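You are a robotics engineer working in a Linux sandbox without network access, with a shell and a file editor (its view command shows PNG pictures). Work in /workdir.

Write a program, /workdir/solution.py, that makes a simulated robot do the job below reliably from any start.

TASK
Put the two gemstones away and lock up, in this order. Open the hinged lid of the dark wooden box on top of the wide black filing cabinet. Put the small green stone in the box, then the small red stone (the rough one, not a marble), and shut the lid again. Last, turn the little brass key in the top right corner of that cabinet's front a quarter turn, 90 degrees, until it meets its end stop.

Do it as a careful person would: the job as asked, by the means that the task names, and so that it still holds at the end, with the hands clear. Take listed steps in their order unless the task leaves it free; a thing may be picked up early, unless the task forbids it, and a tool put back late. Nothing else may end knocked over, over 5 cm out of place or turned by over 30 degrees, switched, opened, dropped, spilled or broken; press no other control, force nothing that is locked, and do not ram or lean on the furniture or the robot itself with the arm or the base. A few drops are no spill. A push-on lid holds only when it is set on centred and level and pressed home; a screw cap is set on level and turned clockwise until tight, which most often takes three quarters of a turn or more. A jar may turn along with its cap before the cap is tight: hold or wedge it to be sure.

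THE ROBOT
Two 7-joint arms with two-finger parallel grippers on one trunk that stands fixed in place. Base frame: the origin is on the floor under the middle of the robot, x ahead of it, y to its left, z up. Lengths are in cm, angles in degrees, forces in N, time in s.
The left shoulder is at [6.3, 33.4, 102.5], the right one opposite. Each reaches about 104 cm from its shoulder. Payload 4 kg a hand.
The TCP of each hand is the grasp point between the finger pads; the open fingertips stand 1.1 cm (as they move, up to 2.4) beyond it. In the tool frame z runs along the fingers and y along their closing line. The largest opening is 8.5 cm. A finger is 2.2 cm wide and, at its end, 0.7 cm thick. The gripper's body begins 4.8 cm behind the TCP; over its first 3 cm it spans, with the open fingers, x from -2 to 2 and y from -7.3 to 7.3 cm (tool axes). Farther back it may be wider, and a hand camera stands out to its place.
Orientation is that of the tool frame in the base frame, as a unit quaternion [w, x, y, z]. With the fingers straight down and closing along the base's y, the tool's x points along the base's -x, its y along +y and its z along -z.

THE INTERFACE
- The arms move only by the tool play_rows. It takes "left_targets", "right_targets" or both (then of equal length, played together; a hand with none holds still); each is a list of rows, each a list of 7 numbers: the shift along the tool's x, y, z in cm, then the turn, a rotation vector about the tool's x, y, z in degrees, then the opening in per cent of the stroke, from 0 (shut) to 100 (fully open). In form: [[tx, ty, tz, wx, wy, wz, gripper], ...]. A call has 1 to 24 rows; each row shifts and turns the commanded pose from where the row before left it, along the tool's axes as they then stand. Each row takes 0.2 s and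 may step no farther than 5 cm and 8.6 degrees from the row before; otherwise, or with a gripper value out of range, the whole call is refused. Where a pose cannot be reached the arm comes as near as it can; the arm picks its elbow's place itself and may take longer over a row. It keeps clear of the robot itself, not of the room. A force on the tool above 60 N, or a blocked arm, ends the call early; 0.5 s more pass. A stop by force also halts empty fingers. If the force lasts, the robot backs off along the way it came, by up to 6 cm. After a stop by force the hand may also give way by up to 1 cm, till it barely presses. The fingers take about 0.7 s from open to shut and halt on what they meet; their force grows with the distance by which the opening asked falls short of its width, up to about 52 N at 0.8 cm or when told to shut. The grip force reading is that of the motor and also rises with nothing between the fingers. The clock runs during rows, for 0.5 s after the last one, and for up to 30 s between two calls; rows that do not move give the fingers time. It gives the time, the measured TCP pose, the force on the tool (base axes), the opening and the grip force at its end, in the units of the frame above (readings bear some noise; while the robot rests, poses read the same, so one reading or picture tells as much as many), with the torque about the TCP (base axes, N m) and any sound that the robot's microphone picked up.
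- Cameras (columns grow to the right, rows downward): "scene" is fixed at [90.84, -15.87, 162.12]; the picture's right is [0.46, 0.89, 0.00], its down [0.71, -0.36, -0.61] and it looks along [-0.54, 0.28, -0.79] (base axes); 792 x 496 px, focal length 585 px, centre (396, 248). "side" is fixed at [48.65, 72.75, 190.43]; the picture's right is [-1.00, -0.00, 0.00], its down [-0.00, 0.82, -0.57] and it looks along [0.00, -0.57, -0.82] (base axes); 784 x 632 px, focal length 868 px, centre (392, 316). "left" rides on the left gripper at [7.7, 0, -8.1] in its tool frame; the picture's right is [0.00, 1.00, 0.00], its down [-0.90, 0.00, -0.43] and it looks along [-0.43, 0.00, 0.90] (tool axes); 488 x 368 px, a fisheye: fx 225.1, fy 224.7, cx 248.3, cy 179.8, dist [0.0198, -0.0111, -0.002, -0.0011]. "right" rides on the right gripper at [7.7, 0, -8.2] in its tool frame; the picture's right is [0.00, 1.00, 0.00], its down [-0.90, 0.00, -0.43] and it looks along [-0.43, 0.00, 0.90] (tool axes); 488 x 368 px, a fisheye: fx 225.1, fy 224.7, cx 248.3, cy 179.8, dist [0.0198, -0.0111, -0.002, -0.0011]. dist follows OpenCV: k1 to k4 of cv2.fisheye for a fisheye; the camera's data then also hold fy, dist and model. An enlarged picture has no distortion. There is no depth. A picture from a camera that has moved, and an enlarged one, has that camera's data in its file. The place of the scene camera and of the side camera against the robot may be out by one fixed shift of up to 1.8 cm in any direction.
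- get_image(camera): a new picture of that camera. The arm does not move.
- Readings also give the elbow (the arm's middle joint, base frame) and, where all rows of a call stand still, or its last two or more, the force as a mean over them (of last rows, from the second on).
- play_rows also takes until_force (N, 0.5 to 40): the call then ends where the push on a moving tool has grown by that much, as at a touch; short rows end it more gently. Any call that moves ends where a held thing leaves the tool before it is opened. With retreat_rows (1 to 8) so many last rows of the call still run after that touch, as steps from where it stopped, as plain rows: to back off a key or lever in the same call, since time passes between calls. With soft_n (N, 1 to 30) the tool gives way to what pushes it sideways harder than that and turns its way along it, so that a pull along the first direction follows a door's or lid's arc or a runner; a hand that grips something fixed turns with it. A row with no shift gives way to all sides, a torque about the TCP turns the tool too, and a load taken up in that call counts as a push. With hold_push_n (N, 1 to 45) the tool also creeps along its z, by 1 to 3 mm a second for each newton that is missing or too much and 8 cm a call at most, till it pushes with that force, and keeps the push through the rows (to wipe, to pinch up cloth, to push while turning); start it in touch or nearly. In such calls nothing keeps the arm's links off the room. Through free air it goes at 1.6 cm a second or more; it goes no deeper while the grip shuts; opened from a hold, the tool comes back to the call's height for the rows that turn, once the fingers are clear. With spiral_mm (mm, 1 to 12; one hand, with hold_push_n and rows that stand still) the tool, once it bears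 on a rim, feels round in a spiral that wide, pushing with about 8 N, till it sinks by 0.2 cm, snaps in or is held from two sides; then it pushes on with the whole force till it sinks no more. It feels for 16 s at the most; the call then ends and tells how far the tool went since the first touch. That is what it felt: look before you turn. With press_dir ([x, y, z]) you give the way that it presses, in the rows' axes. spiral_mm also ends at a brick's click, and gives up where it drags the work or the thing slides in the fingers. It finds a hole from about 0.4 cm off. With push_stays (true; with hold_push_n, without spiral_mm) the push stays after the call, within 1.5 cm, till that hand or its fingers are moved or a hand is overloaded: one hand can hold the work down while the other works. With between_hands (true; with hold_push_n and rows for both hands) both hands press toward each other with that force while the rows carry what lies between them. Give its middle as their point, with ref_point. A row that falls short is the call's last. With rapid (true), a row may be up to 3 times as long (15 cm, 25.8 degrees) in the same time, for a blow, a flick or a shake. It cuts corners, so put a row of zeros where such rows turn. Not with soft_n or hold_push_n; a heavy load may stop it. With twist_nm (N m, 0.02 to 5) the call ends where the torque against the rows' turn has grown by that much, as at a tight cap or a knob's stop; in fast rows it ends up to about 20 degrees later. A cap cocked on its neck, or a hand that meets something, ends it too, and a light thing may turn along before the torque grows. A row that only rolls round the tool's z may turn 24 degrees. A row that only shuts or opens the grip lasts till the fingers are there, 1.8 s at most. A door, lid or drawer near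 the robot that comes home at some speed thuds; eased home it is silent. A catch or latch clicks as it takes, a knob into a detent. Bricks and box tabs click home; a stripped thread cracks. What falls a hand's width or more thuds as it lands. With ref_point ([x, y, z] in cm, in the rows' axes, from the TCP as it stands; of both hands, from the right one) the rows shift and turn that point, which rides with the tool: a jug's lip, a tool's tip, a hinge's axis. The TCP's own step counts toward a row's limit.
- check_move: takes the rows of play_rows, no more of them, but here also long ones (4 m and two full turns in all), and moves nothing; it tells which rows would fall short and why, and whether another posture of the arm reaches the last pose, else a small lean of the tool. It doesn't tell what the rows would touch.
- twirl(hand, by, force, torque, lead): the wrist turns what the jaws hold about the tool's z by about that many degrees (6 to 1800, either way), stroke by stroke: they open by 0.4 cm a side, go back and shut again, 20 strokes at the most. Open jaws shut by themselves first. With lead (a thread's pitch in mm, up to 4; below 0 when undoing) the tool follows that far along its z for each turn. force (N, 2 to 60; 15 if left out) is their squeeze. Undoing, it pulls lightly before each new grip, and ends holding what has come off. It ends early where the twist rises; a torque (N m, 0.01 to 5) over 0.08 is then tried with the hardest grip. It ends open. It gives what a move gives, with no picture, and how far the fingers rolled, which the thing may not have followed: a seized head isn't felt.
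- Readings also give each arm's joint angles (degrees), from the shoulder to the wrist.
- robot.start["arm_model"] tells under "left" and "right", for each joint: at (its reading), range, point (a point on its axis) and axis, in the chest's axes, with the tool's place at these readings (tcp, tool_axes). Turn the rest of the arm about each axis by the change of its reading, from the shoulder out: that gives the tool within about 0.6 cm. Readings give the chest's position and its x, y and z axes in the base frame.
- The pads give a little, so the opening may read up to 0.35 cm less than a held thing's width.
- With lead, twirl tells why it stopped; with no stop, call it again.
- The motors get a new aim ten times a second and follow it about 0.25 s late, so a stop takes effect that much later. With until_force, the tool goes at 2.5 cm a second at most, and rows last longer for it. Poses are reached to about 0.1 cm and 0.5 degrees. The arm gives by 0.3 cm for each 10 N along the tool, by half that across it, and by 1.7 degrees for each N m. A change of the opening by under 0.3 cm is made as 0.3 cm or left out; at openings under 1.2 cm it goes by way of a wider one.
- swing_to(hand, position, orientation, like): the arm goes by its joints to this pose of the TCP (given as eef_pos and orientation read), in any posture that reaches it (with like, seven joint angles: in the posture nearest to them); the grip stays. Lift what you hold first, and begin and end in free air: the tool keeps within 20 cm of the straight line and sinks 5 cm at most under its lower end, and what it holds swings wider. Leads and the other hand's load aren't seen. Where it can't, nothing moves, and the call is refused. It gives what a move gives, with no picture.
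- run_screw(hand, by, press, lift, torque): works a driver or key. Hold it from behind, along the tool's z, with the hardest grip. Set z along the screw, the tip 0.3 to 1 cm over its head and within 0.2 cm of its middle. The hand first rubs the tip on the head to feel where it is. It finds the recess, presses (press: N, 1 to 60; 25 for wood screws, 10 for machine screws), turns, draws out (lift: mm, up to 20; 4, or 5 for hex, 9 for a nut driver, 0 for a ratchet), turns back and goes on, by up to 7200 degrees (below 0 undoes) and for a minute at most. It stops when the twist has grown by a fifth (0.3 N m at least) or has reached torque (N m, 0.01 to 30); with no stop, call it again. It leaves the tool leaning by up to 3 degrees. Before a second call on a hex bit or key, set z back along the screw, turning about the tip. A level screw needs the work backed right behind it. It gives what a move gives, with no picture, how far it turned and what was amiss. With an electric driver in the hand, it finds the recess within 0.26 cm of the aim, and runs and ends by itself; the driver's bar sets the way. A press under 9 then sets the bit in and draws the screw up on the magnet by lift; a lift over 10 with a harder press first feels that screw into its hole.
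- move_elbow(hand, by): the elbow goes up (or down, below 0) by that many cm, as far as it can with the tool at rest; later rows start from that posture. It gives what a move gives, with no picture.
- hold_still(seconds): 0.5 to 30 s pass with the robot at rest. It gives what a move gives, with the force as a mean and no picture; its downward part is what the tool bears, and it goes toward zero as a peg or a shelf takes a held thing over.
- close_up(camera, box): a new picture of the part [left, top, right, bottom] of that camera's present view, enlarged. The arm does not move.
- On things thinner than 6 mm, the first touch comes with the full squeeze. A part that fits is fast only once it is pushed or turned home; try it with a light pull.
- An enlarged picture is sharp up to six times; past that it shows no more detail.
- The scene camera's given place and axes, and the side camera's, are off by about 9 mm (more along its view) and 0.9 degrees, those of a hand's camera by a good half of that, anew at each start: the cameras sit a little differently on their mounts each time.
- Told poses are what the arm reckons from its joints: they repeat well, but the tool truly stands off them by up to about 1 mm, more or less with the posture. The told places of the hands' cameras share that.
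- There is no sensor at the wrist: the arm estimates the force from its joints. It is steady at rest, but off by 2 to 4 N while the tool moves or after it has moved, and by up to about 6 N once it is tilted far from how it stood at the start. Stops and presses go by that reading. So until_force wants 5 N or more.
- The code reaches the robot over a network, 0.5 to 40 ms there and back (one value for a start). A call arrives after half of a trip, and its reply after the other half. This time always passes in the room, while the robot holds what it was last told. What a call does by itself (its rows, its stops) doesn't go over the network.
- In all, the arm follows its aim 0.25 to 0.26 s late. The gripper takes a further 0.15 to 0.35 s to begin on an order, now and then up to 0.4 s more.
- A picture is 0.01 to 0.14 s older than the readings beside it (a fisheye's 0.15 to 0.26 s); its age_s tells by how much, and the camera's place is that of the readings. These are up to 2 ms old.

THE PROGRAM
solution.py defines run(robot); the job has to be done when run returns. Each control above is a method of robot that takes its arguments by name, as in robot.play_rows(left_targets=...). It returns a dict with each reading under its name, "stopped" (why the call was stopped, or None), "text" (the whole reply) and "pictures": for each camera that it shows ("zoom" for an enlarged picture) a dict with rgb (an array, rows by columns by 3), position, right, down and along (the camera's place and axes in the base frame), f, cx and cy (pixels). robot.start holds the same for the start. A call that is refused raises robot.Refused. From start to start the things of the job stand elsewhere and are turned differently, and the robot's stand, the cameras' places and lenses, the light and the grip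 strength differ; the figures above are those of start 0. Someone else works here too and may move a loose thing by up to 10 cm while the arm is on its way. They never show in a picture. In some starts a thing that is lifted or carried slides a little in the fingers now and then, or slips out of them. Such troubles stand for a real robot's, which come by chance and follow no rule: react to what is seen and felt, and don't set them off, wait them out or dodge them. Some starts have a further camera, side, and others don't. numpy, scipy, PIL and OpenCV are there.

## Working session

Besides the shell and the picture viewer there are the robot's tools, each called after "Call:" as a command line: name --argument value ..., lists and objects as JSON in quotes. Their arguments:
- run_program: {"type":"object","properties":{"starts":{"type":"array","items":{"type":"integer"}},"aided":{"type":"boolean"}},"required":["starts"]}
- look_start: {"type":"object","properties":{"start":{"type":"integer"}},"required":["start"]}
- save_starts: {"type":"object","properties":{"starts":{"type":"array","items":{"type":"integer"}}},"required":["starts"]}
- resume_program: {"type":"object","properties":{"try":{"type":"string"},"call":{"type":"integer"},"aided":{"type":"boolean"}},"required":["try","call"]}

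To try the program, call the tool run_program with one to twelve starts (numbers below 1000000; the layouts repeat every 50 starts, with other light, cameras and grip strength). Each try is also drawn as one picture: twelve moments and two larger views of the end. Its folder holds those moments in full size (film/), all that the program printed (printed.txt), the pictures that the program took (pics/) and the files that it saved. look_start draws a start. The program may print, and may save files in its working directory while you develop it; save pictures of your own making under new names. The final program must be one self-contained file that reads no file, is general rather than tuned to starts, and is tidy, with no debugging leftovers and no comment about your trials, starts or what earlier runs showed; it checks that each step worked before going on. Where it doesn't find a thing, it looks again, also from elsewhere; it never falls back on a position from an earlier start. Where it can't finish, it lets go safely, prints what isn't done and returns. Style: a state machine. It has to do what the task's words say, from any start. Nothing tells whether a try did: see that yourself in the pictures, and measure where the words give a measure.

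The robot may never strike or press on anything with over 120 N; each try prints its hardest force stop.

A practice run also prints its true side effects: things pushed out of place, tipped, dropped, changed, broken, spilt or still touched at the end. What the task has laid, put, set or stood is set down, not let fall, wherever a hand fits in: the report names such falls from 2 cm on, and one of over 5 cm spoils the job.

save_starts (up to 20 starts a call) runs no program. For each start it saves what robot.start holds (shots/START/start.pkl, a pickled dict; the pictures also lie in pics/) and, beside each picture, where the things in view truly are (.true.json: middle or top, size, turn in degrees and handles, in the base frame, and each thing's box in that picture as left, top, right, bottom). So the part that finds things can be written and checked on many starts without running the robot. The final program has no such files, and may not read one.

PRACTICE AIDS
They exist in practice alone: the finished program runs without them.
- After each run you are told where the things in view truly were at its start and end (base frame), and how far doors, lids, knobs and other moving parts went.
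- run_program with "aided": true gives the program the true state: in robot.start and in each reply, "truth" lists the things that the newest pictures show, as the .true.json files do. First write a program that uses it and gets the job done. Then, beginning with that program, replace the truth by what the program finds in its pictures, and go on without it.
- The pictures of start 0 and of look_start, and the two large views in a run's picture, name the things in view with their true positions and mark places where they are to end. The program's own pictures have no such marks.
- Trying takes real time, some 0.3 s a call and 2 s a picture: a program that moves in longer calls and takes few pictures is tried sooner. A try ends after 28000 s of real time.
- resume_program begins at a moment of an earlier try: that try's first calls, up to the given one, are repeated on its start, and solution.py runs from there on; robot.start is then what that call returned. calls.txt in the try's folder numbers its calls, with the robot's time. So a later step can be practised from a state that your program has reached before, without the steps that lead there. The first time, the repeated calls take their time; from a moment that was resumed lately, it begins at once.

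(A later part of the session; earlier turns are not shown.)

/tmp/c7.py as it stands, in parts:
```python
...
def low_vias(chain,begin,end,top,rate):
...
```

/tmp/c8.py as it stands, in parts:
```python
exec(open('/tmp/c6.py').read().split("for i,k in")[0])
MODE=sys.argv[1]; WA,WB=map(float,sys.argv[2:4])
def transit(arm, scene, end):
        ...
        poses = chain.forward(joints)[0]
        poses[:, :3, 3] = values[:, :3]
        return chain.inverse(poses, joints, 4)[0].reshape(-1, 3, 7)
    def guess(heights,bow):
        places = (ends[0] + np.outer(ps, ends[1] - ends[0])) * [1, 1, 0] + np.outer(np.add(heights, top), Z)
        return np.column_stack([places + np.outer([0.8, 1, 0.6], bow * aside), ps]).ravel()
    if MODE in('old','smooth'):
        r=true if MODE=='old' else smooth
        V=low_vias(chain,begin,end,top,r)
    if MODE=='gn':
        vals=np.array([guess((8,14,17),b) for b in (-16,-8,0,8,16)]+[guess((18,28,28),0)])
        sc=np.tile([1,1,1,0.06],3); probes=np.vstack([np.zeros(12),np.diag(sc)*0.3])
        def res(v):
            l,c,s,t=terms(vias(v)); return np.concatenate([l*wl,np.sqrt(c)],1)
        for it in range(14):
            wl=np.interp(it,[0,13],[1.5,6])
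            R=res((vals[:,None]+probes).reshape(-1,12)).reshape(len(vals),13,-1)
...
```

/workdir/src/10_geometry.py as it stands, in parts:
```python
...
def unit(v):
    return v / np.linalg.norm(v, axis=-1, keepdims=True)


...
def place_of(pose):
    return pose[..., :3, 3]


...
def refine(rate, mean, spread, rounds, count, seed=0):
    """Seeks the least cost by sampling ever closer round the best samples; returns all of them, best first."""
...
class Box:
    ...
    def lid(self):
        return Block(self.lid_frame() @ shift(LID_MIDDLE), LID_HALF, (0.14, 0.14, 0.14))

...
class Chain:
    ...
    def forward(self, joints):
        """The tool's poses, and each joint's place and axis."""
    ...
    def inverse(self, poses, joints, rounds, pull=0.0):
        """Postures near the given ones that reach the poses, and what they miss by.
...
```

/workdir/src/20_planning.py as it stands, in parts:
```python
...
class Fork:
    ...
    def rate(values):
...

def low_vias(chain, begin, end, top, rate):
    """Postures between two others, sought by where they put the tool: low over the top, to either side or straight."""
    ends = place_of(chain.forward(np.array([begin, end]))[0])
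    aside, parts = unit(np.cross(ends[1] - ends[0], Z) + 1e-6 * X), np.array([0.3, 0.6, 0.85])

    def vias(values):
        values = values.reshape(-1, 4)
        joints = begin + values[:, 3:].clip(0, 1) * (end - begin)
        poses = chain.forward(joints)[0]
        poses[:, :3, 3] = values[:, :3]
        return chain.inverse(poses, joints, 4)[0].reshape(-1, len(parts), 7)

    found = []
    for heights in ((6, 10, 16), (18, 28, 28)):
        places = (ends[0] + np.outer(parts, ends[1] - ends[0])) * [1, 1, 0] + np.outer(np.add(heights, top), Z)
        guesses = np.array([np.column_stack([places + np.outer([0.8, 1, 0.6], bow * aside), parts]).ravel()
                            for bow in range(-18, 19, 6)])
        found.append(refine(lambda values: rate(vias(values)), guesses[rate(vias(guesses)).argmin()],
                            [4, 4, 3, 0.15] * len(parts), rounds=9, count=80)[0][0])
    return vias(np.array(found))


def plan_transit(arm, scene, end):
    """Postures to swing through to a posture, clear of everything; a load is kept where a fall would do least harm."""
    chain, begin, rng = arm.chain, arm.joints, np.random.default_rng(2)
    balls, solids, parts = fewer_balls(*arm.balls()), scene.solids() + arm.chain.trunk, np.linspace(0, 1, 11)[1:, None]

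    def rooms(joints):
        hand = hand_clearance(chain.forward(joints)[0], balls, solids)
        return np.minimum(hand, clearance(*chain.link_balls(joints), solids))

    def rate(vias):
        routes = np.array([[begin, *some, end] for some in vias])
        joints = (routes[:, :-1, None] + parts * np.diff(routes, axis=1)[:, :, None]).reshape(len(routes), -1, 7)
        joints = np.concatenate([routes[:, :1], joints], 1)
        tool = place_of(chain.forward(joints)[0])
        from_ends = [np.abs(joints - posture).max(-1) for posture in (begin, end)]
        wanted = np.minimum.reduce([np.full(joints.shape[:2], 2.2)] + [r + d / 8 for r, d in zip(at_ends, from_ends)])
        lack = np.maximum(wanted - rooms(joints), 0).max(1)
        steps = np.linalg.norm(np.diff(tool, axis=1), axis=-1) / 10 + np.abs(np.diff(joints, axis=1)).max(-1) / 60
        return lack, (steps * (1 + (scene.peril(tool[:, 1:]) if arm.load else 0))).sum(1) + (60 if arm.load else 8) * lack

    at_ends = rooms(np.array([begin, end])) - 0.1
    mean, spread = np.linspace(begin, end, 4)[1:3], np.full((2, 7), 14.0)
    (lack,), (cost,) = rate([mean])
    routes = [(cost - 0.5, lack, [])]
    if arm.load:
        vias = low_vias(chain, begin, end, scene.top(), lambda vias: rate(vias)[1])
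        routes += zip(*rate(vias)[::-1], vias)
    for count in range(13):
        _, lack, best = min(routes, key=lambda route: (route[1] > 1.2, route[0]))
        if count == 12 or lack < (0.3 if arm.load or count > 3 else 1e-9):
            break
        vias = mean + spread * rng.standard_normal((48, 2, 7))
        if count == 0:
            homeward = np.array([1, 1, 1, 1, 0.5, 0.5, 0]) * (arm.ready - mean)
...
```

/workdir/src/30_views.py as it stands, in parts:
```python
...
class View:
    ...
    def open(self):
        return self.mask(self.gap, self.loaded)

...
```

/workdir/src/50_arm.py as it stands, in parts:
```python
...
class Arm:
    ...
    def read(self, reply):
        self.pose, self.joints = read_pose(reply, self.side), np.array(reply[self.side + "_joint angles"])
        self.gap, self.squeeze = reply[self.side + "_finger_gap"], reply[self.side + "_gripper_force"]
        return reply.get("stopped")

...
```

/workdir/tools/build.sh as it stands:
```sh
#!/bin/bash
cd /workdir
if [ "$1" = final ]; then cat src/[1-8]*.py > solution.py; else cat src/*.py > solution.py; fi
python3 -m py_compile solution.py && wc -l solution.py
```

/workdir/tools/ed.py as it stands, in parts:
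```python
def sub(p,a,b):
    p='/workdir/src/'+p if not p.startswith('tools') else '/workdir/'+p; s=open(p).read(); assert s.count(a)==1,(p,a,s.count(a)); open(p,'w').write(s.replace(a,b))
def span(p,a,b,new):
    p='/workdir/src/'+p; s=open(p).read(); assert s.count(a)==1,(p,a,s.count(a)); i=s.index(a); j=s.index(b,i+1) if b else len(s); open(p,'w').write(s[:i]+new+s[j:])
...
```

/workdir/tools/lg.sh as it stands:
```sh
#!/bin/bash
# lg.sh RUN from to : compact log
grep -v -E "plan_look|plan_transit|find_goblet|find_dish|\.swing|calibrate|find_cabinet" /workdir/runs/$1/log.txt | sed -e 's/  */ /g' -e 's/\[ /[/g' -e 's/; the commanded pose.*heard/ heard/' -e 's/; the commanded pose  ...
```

```bash
cd /workdir; sed -i 's/c.sum(1)+15\*l.max(1)+12\*(l\[:,1:\]\*s).sum(1)/c.sum(1)+WA*l.max(1)+WB*(l[:,1:]*s).sum(1)/; s/^MODE=sys.argv\[1\]/MODE=sys.argv[1]; WA,WB=map(float,sys.argv[2:4])/' /tmp/c8.py; export OMP_NUM_THREADS=1 OPENBLAS_NUM_THREADS=1; for w in "25 12" "25 25" "30 0"; do python3 /tmp/c8.py smooth $w; done
```

```text
smooth 77 mean cost 35.9 median 22.1 lack>.3 2 high 12 t 2.1
[(0, 0, 153, 0.1, 29), (0, 1, 83, 0.0, 32), (6, 0, 109, 0.0, 32), (6, 1, 66, 0.8, 21), (11, 0, 107, 0.0, 31), (11, 1, 95, 0.0, 34), (14, 0, 67, 0.0, 30), (15, 0, 126, 0.0, 33), (15, 1, 151, 0.0, 33), (17, 1, 102, 0.7, 24), (20, 0, 114, 0.0, 31), (22, 1, 32, 0.0, 25), (26, 0, 79, 0.3, 29), (26, 1, 79, 0.2, 30)]
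smooth 77 mean cost 38.3 median 23.5 lack>.3 4 high 12 t 2.1
[(0, 0, 153, 0.2, 26), (0, 1, 105, 0.0, 32), (6, 0, 151, 0.3, 30), (6, 1, 76, 0.8, 28), (11, 0, 108, 0.0, 31), (11, 1, 159, 0.0, 35), (14, 0, 73, 0.0, 30), (15, 0, 124, 0.0, 36), (15, 1, 140, 0.1, 30), (17, 1, 98, 0.2, 28), (20, 0, 115, 0.0, 33), (26, 0, 87, 0.3, 29), (26, 1, 72, 0.6, 21)]
smooth 77 mean cost 33.3 median 21.7 lack>.3 3 high 11 t 2.2
[(0, 0, 137, 0.4, 31), (0, 1, 100, 0.1, 32), (6, 0, 106, 0.0, 35), (6, 1, 63, 0.8, 19), (11, 0, 85, 0.0, 32), (11, 1, 80, 0.0, 31), (14, 0, 68, 0.0, 29), (15, 0, 76, 0.2, 32), (15, 1, 125, 0.1, 33), (20, 0, 100, 0.0, 32), (26, 0, 107, 0.7, 31), (26, 1, 46, 0.0, 27)]
```

```bash
cd /workdir; python3 - <<'EOF'
exec(open('/workdir/tools/ed.py').read())
span(P,'def low_vias','def plan_transit','''def carry_vias(chain, begin, end, top, rate):
    """Postures between two others, sought by where they put the tool: one route low over the top, and one over the lid."""
    ends = place_of(chain.forward(np.array([begin, end]))[0])
    aside = unit(np.cross(ends[1] - ends[0], Z) + 1e-6 * X)

    def vias(values):
        values = values.reshape(-1, 4)
        joints = begin + values[:, 3:].clip(0, 1) * (end - begin)
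        poses = chain.forward(joints)[0]
        poses[:, :3, 3] = values[:, :3]
        return chain.inverse(poses, joints, 4)[0].reshape(-1, 3, 7)

    found = []
    for parts, heights, rounds in (((0.3, 0.6, 0.85), (6, 10, 16), 12), ((0.1, 0.55, 0.95), (25, 33, 30), 7)):
        places = (ends[0] + np.outer(parts, ends[1] - ends[0])) * [1, 1, 0] + np.outer(np.add(heights, top), Z)
        guesses = np.array([np.column_stack([places + np.outer([0.8, 1, 0.6], bow * aside), parts]).ravel()
                            for bow in range(-18, 19, 3)])
        found.append(refine(lambda values: rate(vias(values)), guesses[rate(vias(guesses)).argmin()],
                            [3, 3, 2.5, 0.2] * 3, rounds, count=80)[0][0])
    return vias(np.array(found))


''')
sub(P,'vias = low_vias(','vias = carry_vias(')
sub(P,'(60 if arm.load else 8)','(35 if arm.load else 8)')
EOF
cat tools/ed.py; sed -i 's/low_vias/carry_vias/' /tmp/c8.py; export OMP_NUM_THREADS=1 OPENBLAS_NUM_THREADS=1; python3 /tmp/c8.py smooth 35 0
```

```text
def sub(p,a,b):
    p='/workdir/src/'+p if not p.startswith('tools') else '/workdir/'+p; s=open(p).read(); assert s.count(a)==1,(p,a,s.count(a)); open(p,'w').write(s.replace(a,b))
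def span(p,a,b,new):
    p='/workdir/src/'+p; s=open(p).read(); assert s.count(a)==1,(p,a,s.count(a)); i=s.index(a); j=s.index(b,i+1) if b else len(s); open(p,'w').write(s[:i]+new+s[j:])
G,P,V,F,A,J,D='10_geometry.py 20_planning.py 30_views.py 40_finding.py 50_arm.py 60_job.py 90_dev.py'.split()
smooth 77 mean cost 34.6 median 23.9 lack>.3 3 high 11 t 2.1
[(0, 0, 107, 0.0, 32), (0, 1, 85, 0.0, 33), (6, 0, 105, 0.0, 31), (6, 1, 61, 0.8, 17), (11, 0, 65, 0.0, 31), (11, 1, 88, 0.0, 32), (14, 0, 87, 0.0, 30), (15, 0, 74, 0.0, 32), (15, 1, 123, 0.0, 31), (17, 0, 32, 0.3, 17), (17, 1, 104, 0.1, 30), (20, 0, 109, 0.0, 33), (26, 0, 85, 0.4, 31)]
```

```bash
cd /workdir; sed -i 's/\[3, 3, 2.5, 0.2\] \* 3/[4, 4, 3, 0.2] * 3/' src/20_planning.py; tools/build.sh; python3 -c "import solution" && echo ok
```

```text
2177 solution.py
ok
```

Call:
run_program --starts '[17,20,21,22,24,27,29,30]' --aided true

```text
start 17: the program ran to its end; ended at 339 s after 203 calls; force stops 0; side effects: none; picture: runs/016_start17/film.png
truly, at the start (base frame, cm): keepsake box lid middle [77.0, -6.2, 82.8], turned to -0.0 degrees (shut 0.0, open 100.0); malachite stone middle [65.3, 16.4, 72.9], turned -114.0 degrees; keepsake box middle [77.0, -6.2, 77.0], turned 94.0 degrees; jasper stone middle [64.4, 4.0, 72.9], turned -63.0 degrees; filing cabinet key middle [58.9, -13.5, 70.1], turned to -0.0 degrees (shut 0.0, open 90.0); marble middle [65.9, 24.0, 73.2], turned 0.0 degrees; marble middle [65.9, 26.0, 73.2], turned 0.0 degrees; small dish middle [66.5, 25.0, 72.9], turned 0.0 degrees; marble middle [67.7, 25.0, 73.2], turned 0.0 degrees
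truly, at the end (base frame, cm): keepsake box lid middle [77.0, -6.0, 82.8], turned to -0.0 degrees (shut 0.0, open 100.0); malachite stone middle [78.4, -3.3, 73.8], turned -140.0 degrees; keepsake box middle [77.0, -6.0, 77.0], turned 94.0 degrees; jasper stone middle [79.6, -7.8, 73.6], turned 140.0 degrees; filing cabinet key middle [58.9, -13.5, 70.1], turned to 90.0 degrees (shut 0.0, open 90.0)
truly, parts that move: keepsake box lid turns from 0 (shut) to 100 (open) degrees: -0 at the start, -0 to 98.2 on the way, -0 at the end; filing cabinet key turns from 0 (shut) to 90 (open) degrees: -0 at the start, -0 to 90 on the way, 90 at the end; wide filing cabinet upper drawer slides from 0 (shut) to 496 (open) mm: 0 at the start, 0 to 0 on the way, 0 at the end
pick_stone: the green stone is not where it was
Done.

start 20: the program ran to its end; ended at 309 s after 181 calls; force stops 0; side effects: none; picture: runs/016_start20/film.png
truly, at the start (base frame, cm): keepsake box lid middle [71.8, -8.7, 82.8], turned to -0.0 degrees (shut 0.0, open 100.0); malachite stone middle [69.3, 10.4, 72.9], turned 116.0 degrees; keepsake box middle [71.8, -8.7, 77.0], turned 54.0 degrees; jasper stone middle [84.6, 14.0, 72.9], turned 178.0 degrees; filing cabinet key middle [58.9, -18.5, 70.1], turned to -0.0 degrees (shut 0.0, open 90.0); marble middle [65.9, 19.0, 73.2], turned 0.0 degrees; marble middle [65.9, 21.0, 73.2], turned 0.0 degrees; small dish middle [66.5, 20.0, 72.9], turned 0.0 degrees; marble middle [67.7, 20.0, 73.2], turned 0.0 degrees
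truly, at the end (base frame, cm): keepsake box lid middle [71.4, -8.7, 82.8], turned to -0.0 degrees (shut 0.0, open 100.0); malachite stone middle [74.1, -6.8, 73.7], turned 80.0 degrees; keepsake box middle [71.4, -8.7, 77.0], turned 53.0 degrees; jasper stone middle [69.5, -9.3, 73.6], turned -170.0 degrees; filing cabinet key middle [58.9, -18.5, 70.1], turned to 90.0 degrees (shut 0.0, open 90.0)
truly, parts that move: keepsake box lid turns from 0 (shut) to 100 (open) degrees: -0 at the start, -0 to 97.3 on the way, -0 at the end; filing cabinet key turns from 0 (shut) to 90 (open) degrees: -0 at the start, -0 to 90 on the way, 90 at the end; wide filing cabinet upper drawer slides from 0 (shut) to 496 (open) mm: 0 at the start, 0 to 0 on the way, 0 at the end
Done.

start 21: the program ran to its end; ended at 308 s after 184 calls; force stops 0; side effects: none; picture: runs/016_start21/film.png
truly, at the start (base frame, cm): keepsake box lid middle [66.3, -10.3, 82.8], turned to -0.0 degrees (shut 0.0, open 100.0); malachite stone middle [65.9, 6.2, 72.9], turned 48.0 degrees; keepsake box middle [66.3, -10.3, 77.0], turned 89.0 degrees; jasper stone middle [86.9, 20.3, 72.9], turned -119.0 degrees; filing cabinet key middle [58.9, -13.5, 70.1], turned to -0.0 degrees (shut 0.0, open 90.0); marble middle [65.9, 24.0, 73.2], turned 0.0 degrees; marble middle [65.9, 26.0, 73.2], turned 0.0 degrees; small dish middle [66.5, 25.0, 72.9], turned 0.0 degrees; marble middle [67.7, 25.0, 73.2], turned 0.0 degrees
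truly, at the end (base frame, cm): keepsake box lid middle [66.1, -10.4, 82.8], turned to -0.0 degrees (shut 0.0, open 100.0); malachite stone middle [68.1, -8.6, 73.8], turned 30.0 degrees; keepsake box middle [66.0, -10.4, 77.0], turned 88.0 degrees; jasper stone middle [65.1, -12.3, 73.6], turned -112.0 degrees; filing cabinet key middle [58.9, -13.5, 70.1], turned to 90.0 degrees (shut 0.0, open 90.0)
truly, parts that move: keepsake box lid turns from 0 (shut) to 100 (open) degrees: -0 at the start, -0 to 97 on the way, -0 at the end; filing cabinet key turns from 0 (shut) to 90 (open) degrees: -0 at the start, -0 to 90 on the way, 90 at the end; wide filing cabinet upper drawer slides from 0 (shut) to 496 (open) mm: 0 at the start, 0 to 0 on the way, 0 at the end; narrow filing cabinet top drawer slides from 0 (shut) to 368 (open) mm: 0 at the start, 0 to 0 on the way, 0 at the end
Done.

start 22: the program ran to its end; ended at 295 s after 177 calls; force stops 0; side effects: none; picture: runs/016_start22/film.png
truly, at the start (base frame, cm): keepsake box lid middle [68.1, -6.6, 82.8], turned to -0.0 degrees (shut 0.0, open 100.0); malachite stone middle [58.4, 17.8, 72.9], turned -131.0 degrees; keepsake box middle [68.1, -6.6, 77.0], turned 122.0 degrees; jasper stone middle [83.2, -4.4, 72.9], turned -56.0 degrees; filing cabinet key middle [53.9, -13.5, 70.1], turned to -0.0 degrees (shut 0.0, open 90.0)
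truly, at the end (base frame, cm): keepsake box lid middle [67.9, -6.6, 82.8], turned to -0.0 degrees (shut 0.0, open 100.0); malachite stone middle [68.1, -4.7, 73.6], turned -113.0 degrees; keepsake box middle [67.8, -6.7, 77.0], turned 122.0 degrees; jasper stone middle [67.0, -7.6, 73.7], turned -180.0 degrees; filing cabinet key middle [53.9, -13.5, 70.1], turned to 90.0 degrees (shut 0.0, open 90.0)
truly, parts that move: keepsake box lid turns from 0 (shut) to 100 (open) degrees: -0 at the start, -0 to 97.5 on the way, -0 at the end; filing cabinet key turns from 0 (shut) to 90 (open) degrees: -0 at the start, -0 to 90 on the way, 90 at the end; wide filing cabinet upper drawer slides from 0 (shut) to 496 (open) mm: 0 at the start, 0 to 0 on the way, 0 at the end
Done.

start 24: the program ran to its end; ended at 323 s after 189 calls; force stops 0; side effects: none; picture: runs/016_start24/film.png
truly, at the start (base frame, cm): keepsake box lid middle [66.9, -11.5, 82.8], turned to -0.0 degrees (shut 0.0, open 100.0); malachite stone middle [59.6, 1.8, 72.9], turned -27.0 degrees; keepsake box middle [66.9, -11.5, 77.0], turned 82.0 degrees; jasper stone middle [79.2, 18.0, 72.9], turned -18.0 degrees; filing cabinet key middle [53.9, -13.5, 70.1], turned to -0.0 degrees (shut 0.0, open 90.0)
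truly, at the end (base frame, cm): keepsake box lid middle [67.9, -10.0, 82.8], turned to -0.0 degrees (shut 0.0, open 100.0); malachite stone middle [70.4, -7.4, 73.8], turned -138.0 degrees; keepsake box middle [67.8, -10.0, 77.0], turned 88.0 degrees; jasper stone middle [66.3, -10.9, 73.6], turned 18.0 degrees; filing cabinet key middle [53.9, -13.5, 70.1], turned to 90.0 degrees (shut 0.0, open 90.0)
truly, parts that move: keepsake box lid turns from 0 (shut) to 100 (open) degrees: -0 at the start, -0 to 96.9 on the way, -0 at the end; filing cabinet key turns from 0 (shut) to 90 (open) degrees: -0 at the start, -0 to 90 on the way, 90 at the end; wide filing cabinet upper drawer slides from 0 (shut) to 496 (open) mm: 0 at the start, 0 to 0 on the way, 0 at the end
Done.

start 27: the program ran to its end; ended at 296 s after 175 calls; force stops 0; side effects: none; picture: runs/016_start27/film.png
truly, at the start (base frame, cm): keepsake box lid middle [76.3, -5.7, 82.8], turned to -0.0 degrees (shut 0.0, open 100.0); malachite stone middle [66.8, 21.9, 72.9], turned -175.0 degrees; keepsake box middle [76.3, -5.7, 77.0], turned 1.0 degrees; jasper stone middle [61.1, 12.6, 72.9], turned -56.0 degrees; filing cabinet key middle [53.9, -8.5, 70.1], turned to -0.0 degrees (shut 0.0, open 90.0); marble middle [60.9, 29.0, 73.2], turned 0.0 degrees; marble middle [60.9, 31.0, 73.2], turned 0.0 degrees
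truly, at the end (base frame, cm): keepsake box lid middle [76.3, -5.7, 82.8], turned to -0.0 degrees (shut 0.0, open 100.0); malachite stone middle [78.9, -4.0, 73.8], turned -147.0 degrees; keepsake box middle [76.3, -5.7, 77.0], turned 1.0 degrees; jasper stone middle [79.0, -8.3, 73.8], turned 131.0 degrees; filing cabinet key middle [53.9, -8.5, 70.1], turned to 90.0 degrees (shut 0.0, open 90.0)
truly, parts that move: keepsake box lid turns from 0 (shut) to 100 (open) degrees: -0 at the start, -0 to 96.5 on the way, -0 at the end; filing cabinet key turns from 0 (shut) to 90 (open) degrees: -0 at the start, -0 to 90 on the way, 90 at the end; wide filing cabinet upper drawer slides from 0 (shut) to 496 (open) mm: 0 at the start, 0 to 0 on the way, 0 at the end
Done.

start 29: the program ran to its end; ended at 318 s after 191 calls; force stops 0; side effects: none; picture: runs/016_start29/film.png
truly, at the start (base frame, cm): keepsake box lid middle [69.0, -9.9, 82.8], turned to -0.0 degrees (shut 0.0, open 100.0); malachite stone middle [64.6, 3.8, 72.9], turned -56.0 degrees; keepsake box middle [69.0, -9.9, 77.0], turned -141.0 degrees; jasper stone middle [71.2, 16.9, 72.9], turned 95.0 degrees; filing cabinet key middle [53.9, -13.5, 70.1], turned to -0.0 degrees (shut 0.0, open 90.0)
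truly, at the end (base frame, cm): keepsake box lid middle [69.0, -10.0, 82.8], turned to -0.0 degrees (shut 0.0, open 100.0); malachite stone middle [72.1, -10.6, 73.8], turned -19.0 degrees; keepsake box middle [69.1, -10.0, 77.0], turned -140.0 degrees; jasper stone middle [67.2, -9.5, 73.7], turned 107.0 degrees; filing cabinet key middle [53.9, -13.5, 70.1], turned to 90.0 degrees (shut 0.0, open 90.0)
truly, parts that move: keepsake box lid turns from 0 (shut) to 100 (open) degrees: -0 at the start, -0 to 95.2 on the way, -0 at the end; filing cabinet key turns from 0 (shut) to 90 (open) degrees: -0 at the start, -0 to 90 on the way, 90 at the end; wide filing cabinet upper drawer slides from 0 (shut) to 496 (open) mm: 0 at the start, 0 to 0 on the way, 0 at the end
Done.

start 30: the program ran to its end; ended at 285 s after 178 calls; force stops 0; side effects: none; picture: runs/016_start30/film.png
truly, at the start (base frame, cm): keepsake box lid middle [81.1, -10.9, 82.8], turned to -0.0 degrees (shut 0.0, open 100.0); malachite stone middle [61.1, -14.7, 72.9], turned -28.0 degrees; keepsake box middle [81.1, -10.9, 77.0], turned -88.0 degrees; jasper stone middle [59.3, -7.9, 72.9], turned -155.0 degrees; filing cabinet key middle [48.9, -13.5, 70.1], turned to -0.0 degrees (shut 0.0, open 90.0)
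truly, at the end (base frame, cm): keepsake box lid middle [81.1, -10.9, 82.8], turned to -0.0 degrees (shut 0.0, open 100.0); malachite stone middle [83.5, -8.5, 73.8], turned 33.0 degrees; keepsake box middle [81.1, -10.9, 77.0], turned -88.0 degrees; jasper stone middle [84.0, -13.0, 73.8], turned 139.0 degrees; filing cabinet key middle [48.9, -13.5, 70.1], turned to 90.0 degrees (shut 0.0, open 90.0)
truly, parts that move: keepsake box lid turns from 0 (shut) to 100 (open) degrees: -0 at the start, -0 to 97.3 on the way, -0 at the end; filing cabinet key turns from 0 (shut) to 90 (open) degrees: -0 at the start, -0 to 90 on the way, 90 at the end; wide filing cabinet upper drawer slides from 0 (shut) to 496 (open) mm: 0 at the start, 0 to 0 on the way, 0 at the end
Done.
```

```bash
cd /workdir; tools/lg.sh 016_start24 1 200 | grep -E "track_box|plan_lid|^ *[0-9.]+ #[0-9]+ [A-Z]|rows r (2[0-9]|1[0-9]) " | cut -c1-190; cat tools/lids.py | head -20
```

```text
 0.0 #0 PREPARE
 44.6 #29 SURVEY
 54.1 #36 INSPECT
 59.1 #40 track_box [7] Box true[66.9 -11.5 -8. 0. ] err[0.1 0.4 -0.2 0. ] tab[0.07 0.36 0. ] 0.8s score [1.08]
 59.1 #40 FETCH_BOX
 59.1 #40 OPEN_LID
 59.1 #40 plan_lid r Plan c1.3 gap4.2 (Pinch(roll=0.0, lean=0, pitches=((-12.0), (56.0)), pivot=(14.76, 0.0, 0.41), bite=(0.4, 0.4)), 97) q[21. 53. 4. 42. 2. 75. -27.] 0.5s 
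 67.7 #45 track_box [8] Box true[66.9 -11.5 -8. 0. ] err[0.2 0.2 -0.3 0. ] tab[0.12 0.21 0. ] 2.2s score [0.9 0.94]
 72.1 #49 track_box [9] Box true[66.9 -11.5 -8. 0. ] err[0.1 0.1 -0. 0. ] tab[0.07 0.15 0. ] 3.1s score [0.94 0.95]
 84.2 #53 .rows r 24 g33 F [0.1, -3.5, 5.4] T [0.15, 0.27, 0.09] gap 2.99 17.9 
 86.7 #55 INSPECT
 92.9 #61 track_box [10] Box true[66.8 -11.4 -8. 96.8] err[0.1 0. 0.3 0.7] tab[-0.02 -0. 0.07] 2.0s score [0.88]
 92.9 #61 LOCATE_STONE
 100.1 #66 PICK_STONE
 124.3 #79 STOW_STONE
 138.8 #86 track_box [17] Box true[66.8 -11.4 -8. 96.8] err[0.1 0. 0.3 0.6] tab[-0.01 -0.02 0.09] 2.2s score [0.67 0.83]
 146.7 #88 .rows r 17 g0 F [0.4, 0.1, 1.9] T [-0.17, 0.18, -0.03] gap 2.6 58.4 stopped in row 17 (right hand): the force on the tool changed by as much as was asked; the commanded pose now l
 149.7 #90 INSPECT
 153.9 #95 track_box [18] Box true[66.8 -11.4 -8. 96.9] err[0. 0.2 0.5 0.3] tab[0. 0.16 0.11] 2.0s score [0.76]
 153.9 #95 LOCATE_STONE
 161.5 #99 PICK_STONE
 176.6 #110 STOW_STONE
 186.3 #117 track_box [25] Box true[66.8 -11.4 -8. 96.9] err[0.1 0.3 0.6 1. ] tab[-0.01 0.22 0.24] 2.0s score [0.7 0.66]
 193.3 #119 .rows r 15 g0 F [0.1, -1.1, 4.6] T [0.02, 0.06, -0.08] gap 2.99 58.1 
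 197.7 #121 INSPECT
 202.2 #126 track_box [26] Box true[66.8 -11.4 -8. 96.9] err[0.1 0.3 0.6 0.8] tab[-0.01 0.27 0.14] 1.9s score [0.77]
 202.2 #126 SHUT_LID
 202.2 #126 plan_lid r Plan c1.3 gap4.3 (Pinch(roll=180.0, lean=-10, pitches=((12.0), (-12.0)), pivot=(14.87, 0.0, 0.51), bite=(0.55, 0.8)), 0) q[79. 40. 13. 121. 89. 77. 21.] 0.5s 
 214.5 #132 track_box [29] Box true[66.8 -11.4 -8. 96.9] err[1.2 1.4 9.2 4. ] tab[-0.2 -0.09 -0.1 ] 2.4s score [0.85 0.7 ]
 219.3 #136 track_box [30] Box true[66.8 -11.4 -8. 96.9] err[1. 1.1 7.5 2.4] tab[-0.14 -0.04 -0.32] 3.3s score [0.81 0.64]
 231.9 #140 .rows r 24 g34 F [1.1, -1.7, -0.5] T [0.12, 0.09, 0.02] gap 2.99 17.7 
 235.6 #141 .rows r 16 g34 F [0.8, -2.0, 1.3] T [0.16, -0.06, 0.06] gap 2.99 17.2 
 237.6 #143 INSPECT
 248.1 #150 track_box [31] Box true[67.8 -10. -2.1 0. ] err[0.1 0.4 -0. 0. ] tab[0.09 0.39 0. ] 1.4s score [0.96]
 248.1 #150 TURN_KEY
 283.6 #168 .rows r 24 g0 F [3.7, 1.5, -1.8] T [-0.81, -0.23, -0.22] gap 0.48 56.6 
 286.0 #170 CHECK_KEY
 313.2 #185 FINISH
 313.2 #185 RECOVER
import sys,re,glob
for d in sys.argv[1:]:
    L=open(f'/workdir/runs/{d}/log.txt').read().split('\n'); out=[]
    for i,l in enumerate(L):
        if re.search(r'(OPEN|SHUT)_LID',l):
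            plans=[]; res=None; before=None; tr=''
            for m in L[i+1:]:
                if 'plan_lid' in m and 'Plan' in m: plans.append((float(re.search(r'c([\d.]+)',m.split('Plan')[1]).group(1))+(' l ' in m),m))
                if 'TROUBLE' in m: tr+=' TROUBLE'
                if 'thud' in m: tr+=' thud'
                if re.search('LOCATE|TURN_KEY|_LID',m): break
                if 'INSPECT' in m: res=0
                if '_box' in m and 'true' in m:
                    t=[float(x) for x in re.search(r'true\[([^\]]*)',m).group(1).split()]
                    if res is None: before=t; tab=re.search(r'tab\[([^\]]*)',m).group(1).split()
                    else: res=t; break
            if plans and res and before:
                c,m=min(plans); h=re.search(r'\((Pinch|Fork).*\) q',m).group(0)
                h=re.sub(r'roll=|pitches=|pivot=\([^)]*\), |[()]|\.0\b|,| q','',h)
                print(d[9:],m.split()[3],f'c{c:.1f}',h,'|',before[3],'->',res[3],'moved',[round(a-b,1) for a,b in zip(res[:3],before)],'tab',*tab,tr)
```

Call:
run_program --starts '[31,33,34,36,37,38,39,56]' --aided true

```text
start 31: the program ran to its end; ended at 334 s after 206 calls; force stops 0; side effects: none; picture: runs/017_start31/film.png
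truly, at the start (base frame, cm): keepsake box lid middle [73.5, -10.0, 82.8], turned to -0.0 degrees (shut 0.0, open 100.0); malachite stone middle [66.4, 11.5, 72.9], turned -57.0 degrees; keepsake box middle [73.5, -10.0, 77.0], turned -108.0 degrees; jasper stone middle [71.7, 5.4, 72.9], turned 163.0 degrees; filing cabinet key middle [53.9, -13.5, 70.1], turned to -0.0 degrees (shut 0.0, open 90.0); marble middle [60.9, 24.0, 73.2], turned 0.0 degrees; marble middle [60.9, 26.0, 73.2], turned 0.0 degrees; marble middle [62.7, 25.0, 73.2], turned 0.0 degrees; small dish middle [61.5, 25.0, 72.9], turned 0.0 degrees
truly, at the end (base frame, cm): keepsake box lid middle [73.4, -9.8, 82.8], turned to -0.0 degrees (shut 0.0, open 100.0); malachite stone middle [75.1, -5.8, 73.6], turned -162.0 degrees; keepsake box middle [73.4, -9.8, 77.0], turned -107.0 degrees; jasper stone middle [75.1, -11.9, 73.7], turned 122.0 degrees; filing cabinet key middle [53.9, -13.5, 70.1], turned to 90.0 degrees (shut 0.0, open 90.0)
truly, parts that move: keepsake box lid turns from 0 (shut) to 100 (open) degrees: -0 at the start, -0 to 96.6 on the way, -0 at the end; filing cabinet key turns from 0 (shut) to 90 (open) degrees: -0 at the start, -0 to 90 on the way, 90 at the end; wide filing cabinet upper drawer slides from 0 (shut) to 496 (open) mm: 0 at the start, 0 to 0 on the way, 0 at the end
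pick_stone: the green stone is not where it was
Done.

start 33: the program ran to its end; ended at 309 s after 181 calls; force stops 0; side effects: none; picture: runs/017_start33/film.png
truly, at the start (base frame, cm): keepsake box lid middle [66.5, -9.0, 82.8], turned to -0.0 degrees (shut 0.0, open 100.0); malachite stone middle [81.3, -5.3, 72.9], turned 58.0 degrees; keepsake box middle [66.5, -9.0, 77.0], turned 41.0 degrees; jasper stone middle [75.5, 18.4, 72.9], turned 128.0 degrees; filing cabinet key middle [53.9, -13.5, 70.1], turned to -0.0 degrees (shut 0.0, open 90.0); marble middle [60.9, 24.0, 73.2], turned 0.0 degrees
truly, at the end (base frame, cm): keepsake box lid middle [66.8, -9.1, 82.8], turned to -0.0 degrees (shut 0.0, open 100.0); malachite stone middle [67.4, -5.5, 73.8], turned 84.0 degrees; keepsake box middle [66.7, -9.1, 77.0], turned 41.0 degrees; jasper stone middle [66.8, -9.0, 73.6], turned 3.0 degrees; filing cabinet key middle [53.9, -13.5, 70.1], turned to 90.0 degrees (shut 0.0, open 90.0)
truly, parts that move: keepsake box lid turns from 0 (shut) to 100 (open) degrees: -0 at the start, -0 to 97.2 on the way, -0 at the end; filing cabinet key turns from 0 (shut) to 90 (open) degrees: -0 at the start, -0 to 90 on the way, 90 at the end; wide filing cabinet upper drawer slides from 0 (shut) to 496 (open) mm: 0 at the start, 0 to 0 on the way, 0 at the end
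Done.

start 34: the program ran to its end; ended at 371 s after 222 calls; force stops 0; side effects: none; picture: runs/017_start34/film.png
truly, at the start (base frame, cm): keepsake box lid middle [58.7, -1.7, 82.8], turned to -0.0 degrees (shut 0.0, open 100.0); malachite stone middle [61.5, 20.2, 72.9], turned 116.0 degrees; keepsake box middle [58.7, -1.7, 77.0], turned 148.0 degrees; jasper stone middle [69.7, 12.8, 72.9], turned -38.0 degrees; filing cabinet key middle [48.9, -8.5, 70.1], turned to -0.0 degrees (shut 0.0, open 90.0); marble middle [55.9, 29.0, 73.2], turned 0.0 degrees; marble middle [55.9, 31.0, 73.2], turned 0.0 degrees; marble middle [57.7, 30.0, 73.2], turned 0.0 degrees; small dish middle [56.5, 30.0, 72.9], turned 0.0 degrees
truly, at the end (base frame, cm): keepsake box lid middle [58.9, -1.9, 82.8], turned to -0.0 degrees (shut 0.0, open 100.0); malachite stone middle [56.9, -4.6, 73.8], turned 106.0 degrees; keepsake box middle [58.9, -1.9, 77.0], turned 148.0 degrees; jasper stone middle [57.6, -0.5, 73.6], turned 1.0 degrees; filing cabinet key middle [48.9, -8.5, 70.1], turned to 90.0 degrees (shut 0.0, open 90.0); marble middle [55.9, 31.0, 73.2], turned 0.0 degrees; marble middle [55.9, 29.0, 73.2], turned 0.0 degrees
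truly, parts that move: keepsake box lid turns from 0 (shut) to 100 (open) degrees: -0 at the start, -0 to 97.1 on the way, -0 at the end; filing cabinet key turns from 0 (shut) to 90 (open) degrees: -0 at the start, -0 to 90 on the way, 90 at the end; wide filing cabinet upper drawer slides from 0 (shut) to 496 (open) mm: 0 at the start, 0 to 0 on the way, 0 at the end
pick_stone: the red stone is not where it was
pick_stone: the red stone is not where it was
pick_stone: the red stone is not where it was
Done.

start 36: the program ran to its end; ended at 332 s after 199 calls; force stops 0; side effects: none; picture: runs/017_start36/film.png
truly, at the start (base frame, cm): keepsake box lid middle [77.2, 2.2, 82.8], turned to -0.0 degrees (shut 0.0, open 100.0); malachite stone middle [63.3, 17.4, 72.9], turned 137.0 degrees; keepsake box middle [77.2, 2.2, 77.0], turned -4.0 degrees; jasper stone middle [77.4, 19.1, 72.9], turned -145.0 degrees; filing cabinet key middle [58.9, -13.5, 70.1], turned to -0.0 degrees (shut 0.0, open 90.0)
truly, at the end (base frame, cm): keepsake box lid middle [77.2, 2.2, 82.8], turned to -0.0 degrees (shut 0.0, open 100.0); malachite stone middle [80.7, 4.6, 73.8], turned 27.0 degrees; keepsake box middle [77.2, 2.2, 77.0], turned -4.0 degrees; jasper stone middle [78.7, 0.5, 73.7], turned 175.0 degrees; filing cabinet key middle [58.9, -13.5, 70.1], turned to 90.0 degrees (shut 0.0, open 90.0)
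truly, parts that move: keepsake box lid turns from 0 (shut) to 100 (open) degrees: -0 at the start, -0 to 95.5 on the way, -0 at the end; filing cabinet key turns from 0 (shut) to 90 (open) degrees: -0 at the start, -0 to 90 on the way, 90 at the end; wide filing cabinet upper drawer slides from 0 (shut) to 496 (open) mm: 0 at the start, 0 to 0 on the way, 0 at the end
Done.

start 37: the program ran to its end; ended at 308 s after 183 calls; force stops 0; side effects: none; picture: runs/017_start37/film.png
truly, at the start (base frame, cm): keepsake box lid middle [74.0, -11.0, 82.8], turned to -0.0 degrees (shut 0.0, open 100.0); malachite stone middle [54.8, 12.3, 72.9], turned -48.0 degrees; keepsake box middle [74.0, -11.0, 77.0], turned 133.0 degrees; jasper stone middle [70.1, 9.2, 72.9], turned 136.0 degrees; filing cabinet key middle [48.9, -13.5, 70.1], turned to -0.0 degrees (shut 0.0, open 90.0); marble middle [55.9, 24.0, 73.2], turned 0.0 degrees; marble middle [55.9, 26.0, 73.2], turned 0.0 degrees; marble middle [57.7, 25.0, 73.2], turned 0.0 degrees; small dish middle [56.5, 25.0, 72.9], turned 0.0 degrees
truly, at the end (base frame, cm): keepsake box lid middle [73.8, -10.9, 82.8], turned to -0.0 degrees (shut 0.0, open 100.0); malachite stone middle [76.2, -10.8, 73.7], turned -22.0 degrees; keepsake box middle [73.8, -11.0, 77.0], turned 134.0 degrees; jasper stone middle [71.6, -9.8, 73.6], turned 165.0 degrees; filing cabinet key middle [48.9, -13.5, 70.1], turned to 90.0 degrees (shut 0.0, open 90.0)
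truly, parts that move: keepsake box lid turns from 0 (shut) to 100 (open) degrees: -0 at the start, -0 to 97.9 on the way, -0 at the end; filing cabinet key turns from 0 (shut) to 90 (open) degrees: -0 at the start, -0 to 90 on the way, 90 at the end; wide filing cabinet upper drawer slides from 0 (shut) to 496 (open) mm: 0 at the start, 0 to 0 on the way, 0 at the end
Done.

start 38: the program ran to its end; ended at 342 s after 202 calls; force stops 0; side effects: none; picture: runs/017_start38/film.png
truly, at the start (base frame, cm): keepsake box lid middle [79.3, -15.6, 82.8], turned to -0.0 degrees (shut 0.0, open 100.0); malachite stone middle [62.4, -9.3, 72.9], turned 112.0 degrees; keepsake box middle [79.3, -15.6, 77.0], turned -150.0 degrees; jasper stone middle [63.9, 6.7, 72.9], turned -44.0 degrees; filing cabinet key middle [53.9, -18.5, 70.1], turned to -0.0 degrees (shut 0.0, open 90.0)
truly, at the end (base frame, cm): keepsake box lid middle [79.3, -15.6, 82.8], turned to -0.0 degrees (shut 0.0, open 100.0); malachite stone middle [83.0, -16.9, 73.8], turned -69.0 degrees; keepsake box middle [79.3, -15.6, 77.0], turned -150.0 degrees; jasper stone middle [79.8, -15.1, 73.6], turned 174.0 degrees; filing cabinet key middle [53.9, -18.5, 70.1], turned to 90.0 degrees (shut 0.0, open 90.0)
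truly, parts that move: keepsake box lid turns from 0 (shut) to 100 (open) degrees: -0 at the start, -0 to 96.6 on the way, -0 at the end; filing cabinet key turns from 0 (shut) to 90 (open) degrees: -0 at the start, -0 to 90 on the way, 90 at the end; wide filing cabinet upper drawer slides from 0 (shut) to 496 (open) mm: 0 at the start, 0 to 0 on the way, 0 at the end
pick_stone: the green stone is not where it was
Done.

start 39: the program ran to its end; ended at 310 s after 183 calls; force stops 0; side effects: none; picture: runs/017_start39/film.png
truly, at the start (base frame, cm): keepsake box lid middle [79.2, -10.1, 82.8], turned to -0.0 degrees (shut 0.0, open 100.0); malachite stone middle [77.5, 8.6, 72.9], turned -140.0 degrees; keepsake box middle [79.2, -10.1, 77.0], turned -19.0 degrees; jasper stone middle [60.4, -0.5, 72.9], turned -66.0 degrees; filing cabinet key middle [53.9, -13.5, 70.1], turned to -0.0 degrees (shut 0.0, open 90.0)
truly, at the end (base frame, cm): keepsake box lid middle [79.2, -9.9, 82.8], turned to -0.0 degrees (shut 0.0, open 100.0); malachite stone middle [81.1, -8.5, 73.8], turned -149.0 degrees; keepsake box middle [79.2, -9.9, 77.0], turned -19.0 degrees; jasper stone middle [81.7, -12.0, 73.7], turned 101.0 degrees; filing cabinet key middle [53.9, -13.5, 70.1], turned to 90.0 degrees (shut 0.0, open 90.0)
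truly, parts that move: keepsake box lid turns from 0 (shut) to 100 (open) degrees: -0 at the start, -0 to 96 on the way, -0 at the end; filing cabinet key turns from 0 (shut) to 90 (open) degrees: -0 at the start, -0 to 90 on the way, 90 at the end; wide filing cabinet upper drawer slides from 0 (shut) to 496 (open) mm: 0 at the start, 0 to 0 on the way, 0 at the end
Done.

start 56: the program ran to its end; ended at 355 s after 210 calls; force stops 0; side effects: none; picture: runs/017_start56/film.png
truly, at the start (base frame, cm): keepsake box lid middle [66.4, 1.0, 82.8], turned to -0.0 degrees (shut 0.0, open 100.0); malachite stone middle [52.4, 3.1, 72.9], turned 118.0 degrees; keepsake box middle [66.4, 1.0, 77.0], turned 83.0 degrees; jasper stone middle [63.9, 16.4, 72.9], turned 151.0 degrees; filing cabinet key middle [48.9, -8.5, 70.1], turned to -0.0 degrees (shut 0.0, open 90.0)
truly, at the end (base frame, cm): keepsake box lid middle [66.2, 1.2, 82.8], turned to -0.0 degrees (shut 0.0, open 100.0); malachite stone middle [67.7, 4.5, 73.8], turned 14.0 degrees; keepsake box middle [66.2, 1.2, 77.0], turned 82.0 degrees; jasper stone middle [66.5, 0.9, 73.6], turned 43.0 degrees; filing cabinet key middle [48.9, -8.5, 70.1], turned to 90.0 degrees (shut 0.0, open 90.0); marble middle [55.9, 31.0, 73.2], turned 0.0 degrees; marble middle [55.9, 29.0, 73.2], turned 0.0 degrees
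truly, parts that move: keepsake box lid turns from 0 (shut) to 100 (open) degrees: -0 at the start, -0 to 96.8 on the way, -0 at the end; filing cabinet key turns from 0 (shut) to 90 (open) degrees: -0 at the start, -0 to 90 on the way, 90 at the end; wide filing cabinet upper drawer slides from 0 (shut) to 496 (open) mm: 0 at the start, 0 to 0 on the way, 0 at the end
pick_stone: the red stone is not where it was
Done.
```

```bash
cd /workdir; for r in 017_start34 017_start56 017_start38 017_start31 016_start17; do echo == $r; grep -E "find_stone|measure_stone|TROUBLE|plan_pick" runs/$r/log.txt | sed -e 's/  */ /g' | cut -c1-130 | grep -B4 -A1 TROUBLE | head -24; done
```

```text
== 017_start34
 129.6 #85 find_stone [22] [69.98 12.97 72.92] red true [69.7, 12.8, 72.9] -38.0 0.0s 
 129.6 #85 plan_pick r Plan c2.5 gap6.0 ((412.0), (20)) q[ 28. 60. -11. 53. 3. 49. 18.] red 0.2s 
 134.3 #89 find_stone [23] [69.73 12.97 72.92] red true [69.7, 12.8, 72.9] -38.0 0.0s 
 139.4 #93 find_stone [24] None red true [76.5, 17.4, 72.9] -35.0 0.0s 
 139.4 #93 TROUBLE the red stone is not where it was
 153.9 #104 find_stone [28] [76.73 17.47 72.92] red true [76.5, 17.4, 72.9] -35.0 0.0s 
 156.9 #107 measure_stone [29] ([76.76 17.43 72.92], 146.00) red true [76.5, 17.4, 72.9] -35.0 0.0s 
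 156.9 #107 find_stone [30] [76.73 17.47 72.92] red true [76.5, 17.4, 72.9] -35.0 0.0s 
 156.9 #107 plan_pick r Plan c5.3 gap5.5 ((176.0), (-40)) q[ 50. 69. 3. 43. 40. 49. 105.] red 0.1s 
 167.1 #111 find_stone [31] [75.23 17.47 72.92] red true [76.5, 17.4, 72.9] -35.0 0.0s 
 167.1 #111 TROUBLE the red stone is not where it was
 182.8 #120 measure_stone [35] ([76.76 17.36 72.92], 146.00) red true [76.5, 17.4, 72.9] -35.0 0.0s 
 182.8 #120 find_stone [36] [76.73 17.22 72.92] red true [76.5, 17.4, 72.9] -35.0 0.0s 
 182.8 #120 plan_pick r Plan c5.5 gap5.5 ((176.0), (-40)) q[ 61. 72. 37. 44. -2. 45. 122.] red 0.1s 
 195.4 #124 find_stone [37] [75.23 17.47 72.92] red true [76.5, 17.4, 72.9] -35.0 0.0s 
 195.4 #124 TROUBLE the red stone is not where it was
 211.1 #133 measure_stone [41] ([76.75 17.39 72.92], 148.00) red true [76.5, 17.4, 72.9] -35.0 0.0s 
== 017_start56
 154.5 #95 find_stone [22] [63.7 16.44 72.92] red true [63.9, 16.4, 72.9] 151.0 0.0s 
 154.5 #95 plan_pick r Plan c1.2 gap5.5 ((332.0), (20)) q[ 52. 75. 10. 16. 10. 84. -78.] red 0.2s 
 163.1 #101 find_stone [23] [63.95 16.44 72.92] red true [63.9, 16.4, 72.9] 151.0 0.0s 
 167.6 #105 find_stone [24] None red true [56.4, 14.4, 72.9] 151.0 0.0s 
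 167.6 #105 TROUBLE the red stone is not where it was
 186.6 #118 find_stone [28] [56.68 14.5 72.92] red true [56.4, 14.4, 72.9] 151.0 0.0s 
== 017_start38
 86.4 #57 find_stone [14] [62.58 -9.16 72.92] green true [62.4, -9.3, 72.9] 112.0 0.0s 
 86.4 #57 plan_pick r Plan c0.3 gap5.0 ((124.0), (0)) q[ 13. 54. -23. 64. 20. 66. 89.] green 0.3s 
 93.9 #61 find_stone [15] [62.33 -9.16 72.92] green true [62.4, -9.3, 72.9] 112.0 0.0s 
 98.1 #65 find_stone [16] None green true [58.4, -16.7, 72.9] 118.0 0.0s 
 98.1 #65 TROUBLE the green stone is not where it was
 112.0 #76 find_stone [20] [ 58.8 -16.14 72.92] green true [58.4, -16.7, 72.9] 118.0 0.0s 
== 017_start31
 100.0 #64 find_stone [14] [66.25 11.38 72.92] green true [66.4, 11.5, 72.9] -57.0 0.0s 
 100.0 #64 plan_pick r Plan c1.4 gap5.0 ((146.0), (-20)) q[48. 73. 6. 22. 14. 82. 98.] green 0.2s 
 106.1 #68 find_stone [15] [66.25 11.38 72.92] green true [66.4, 11.5, 72.9] -57.0 0.0s 
 111.3 #72 find_stone [16] None green true [73.0, 13.6, 72.9] -50.0 0.0s 
 111.3 #72 TROUBLE the green stone is not where it was
 132.6 #84 find_stone [20] [73. 13.64 72.92] green true [73.0, 13.6, 72.9] -50.0 0.0s 
== 016_start17
 95.6 #59 find_stone [14] [65.39 16.37 72.92] green true [65.3, 16.4, 72.9] -114.0 0.0s 
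 95.6 #59 plan_pick r Plan c0.6 gap5.0 ((76.0), (20)) q[ 28. 62. -13. 48. -2. 56. 44.] green 0.2s 
 101.2 #63 find_stone [15] [65.39 16.37 72.92] green true [65.3, 16.4, 72.9] -114.0 0.0s 
 105.8 #67 find_stone [16] [64.38 11.37 72.92] green true [64.2, 11.4, 72.9] -108.0 0.0s 
 105.8 #67 TROUBLE the green stone is not where it was
 125.0 #82 measure_stone [20] ([64.36 11.48 72.92], 82.00) green true [64.2, 11.4, 72.9] -108.0 0.0s 
```

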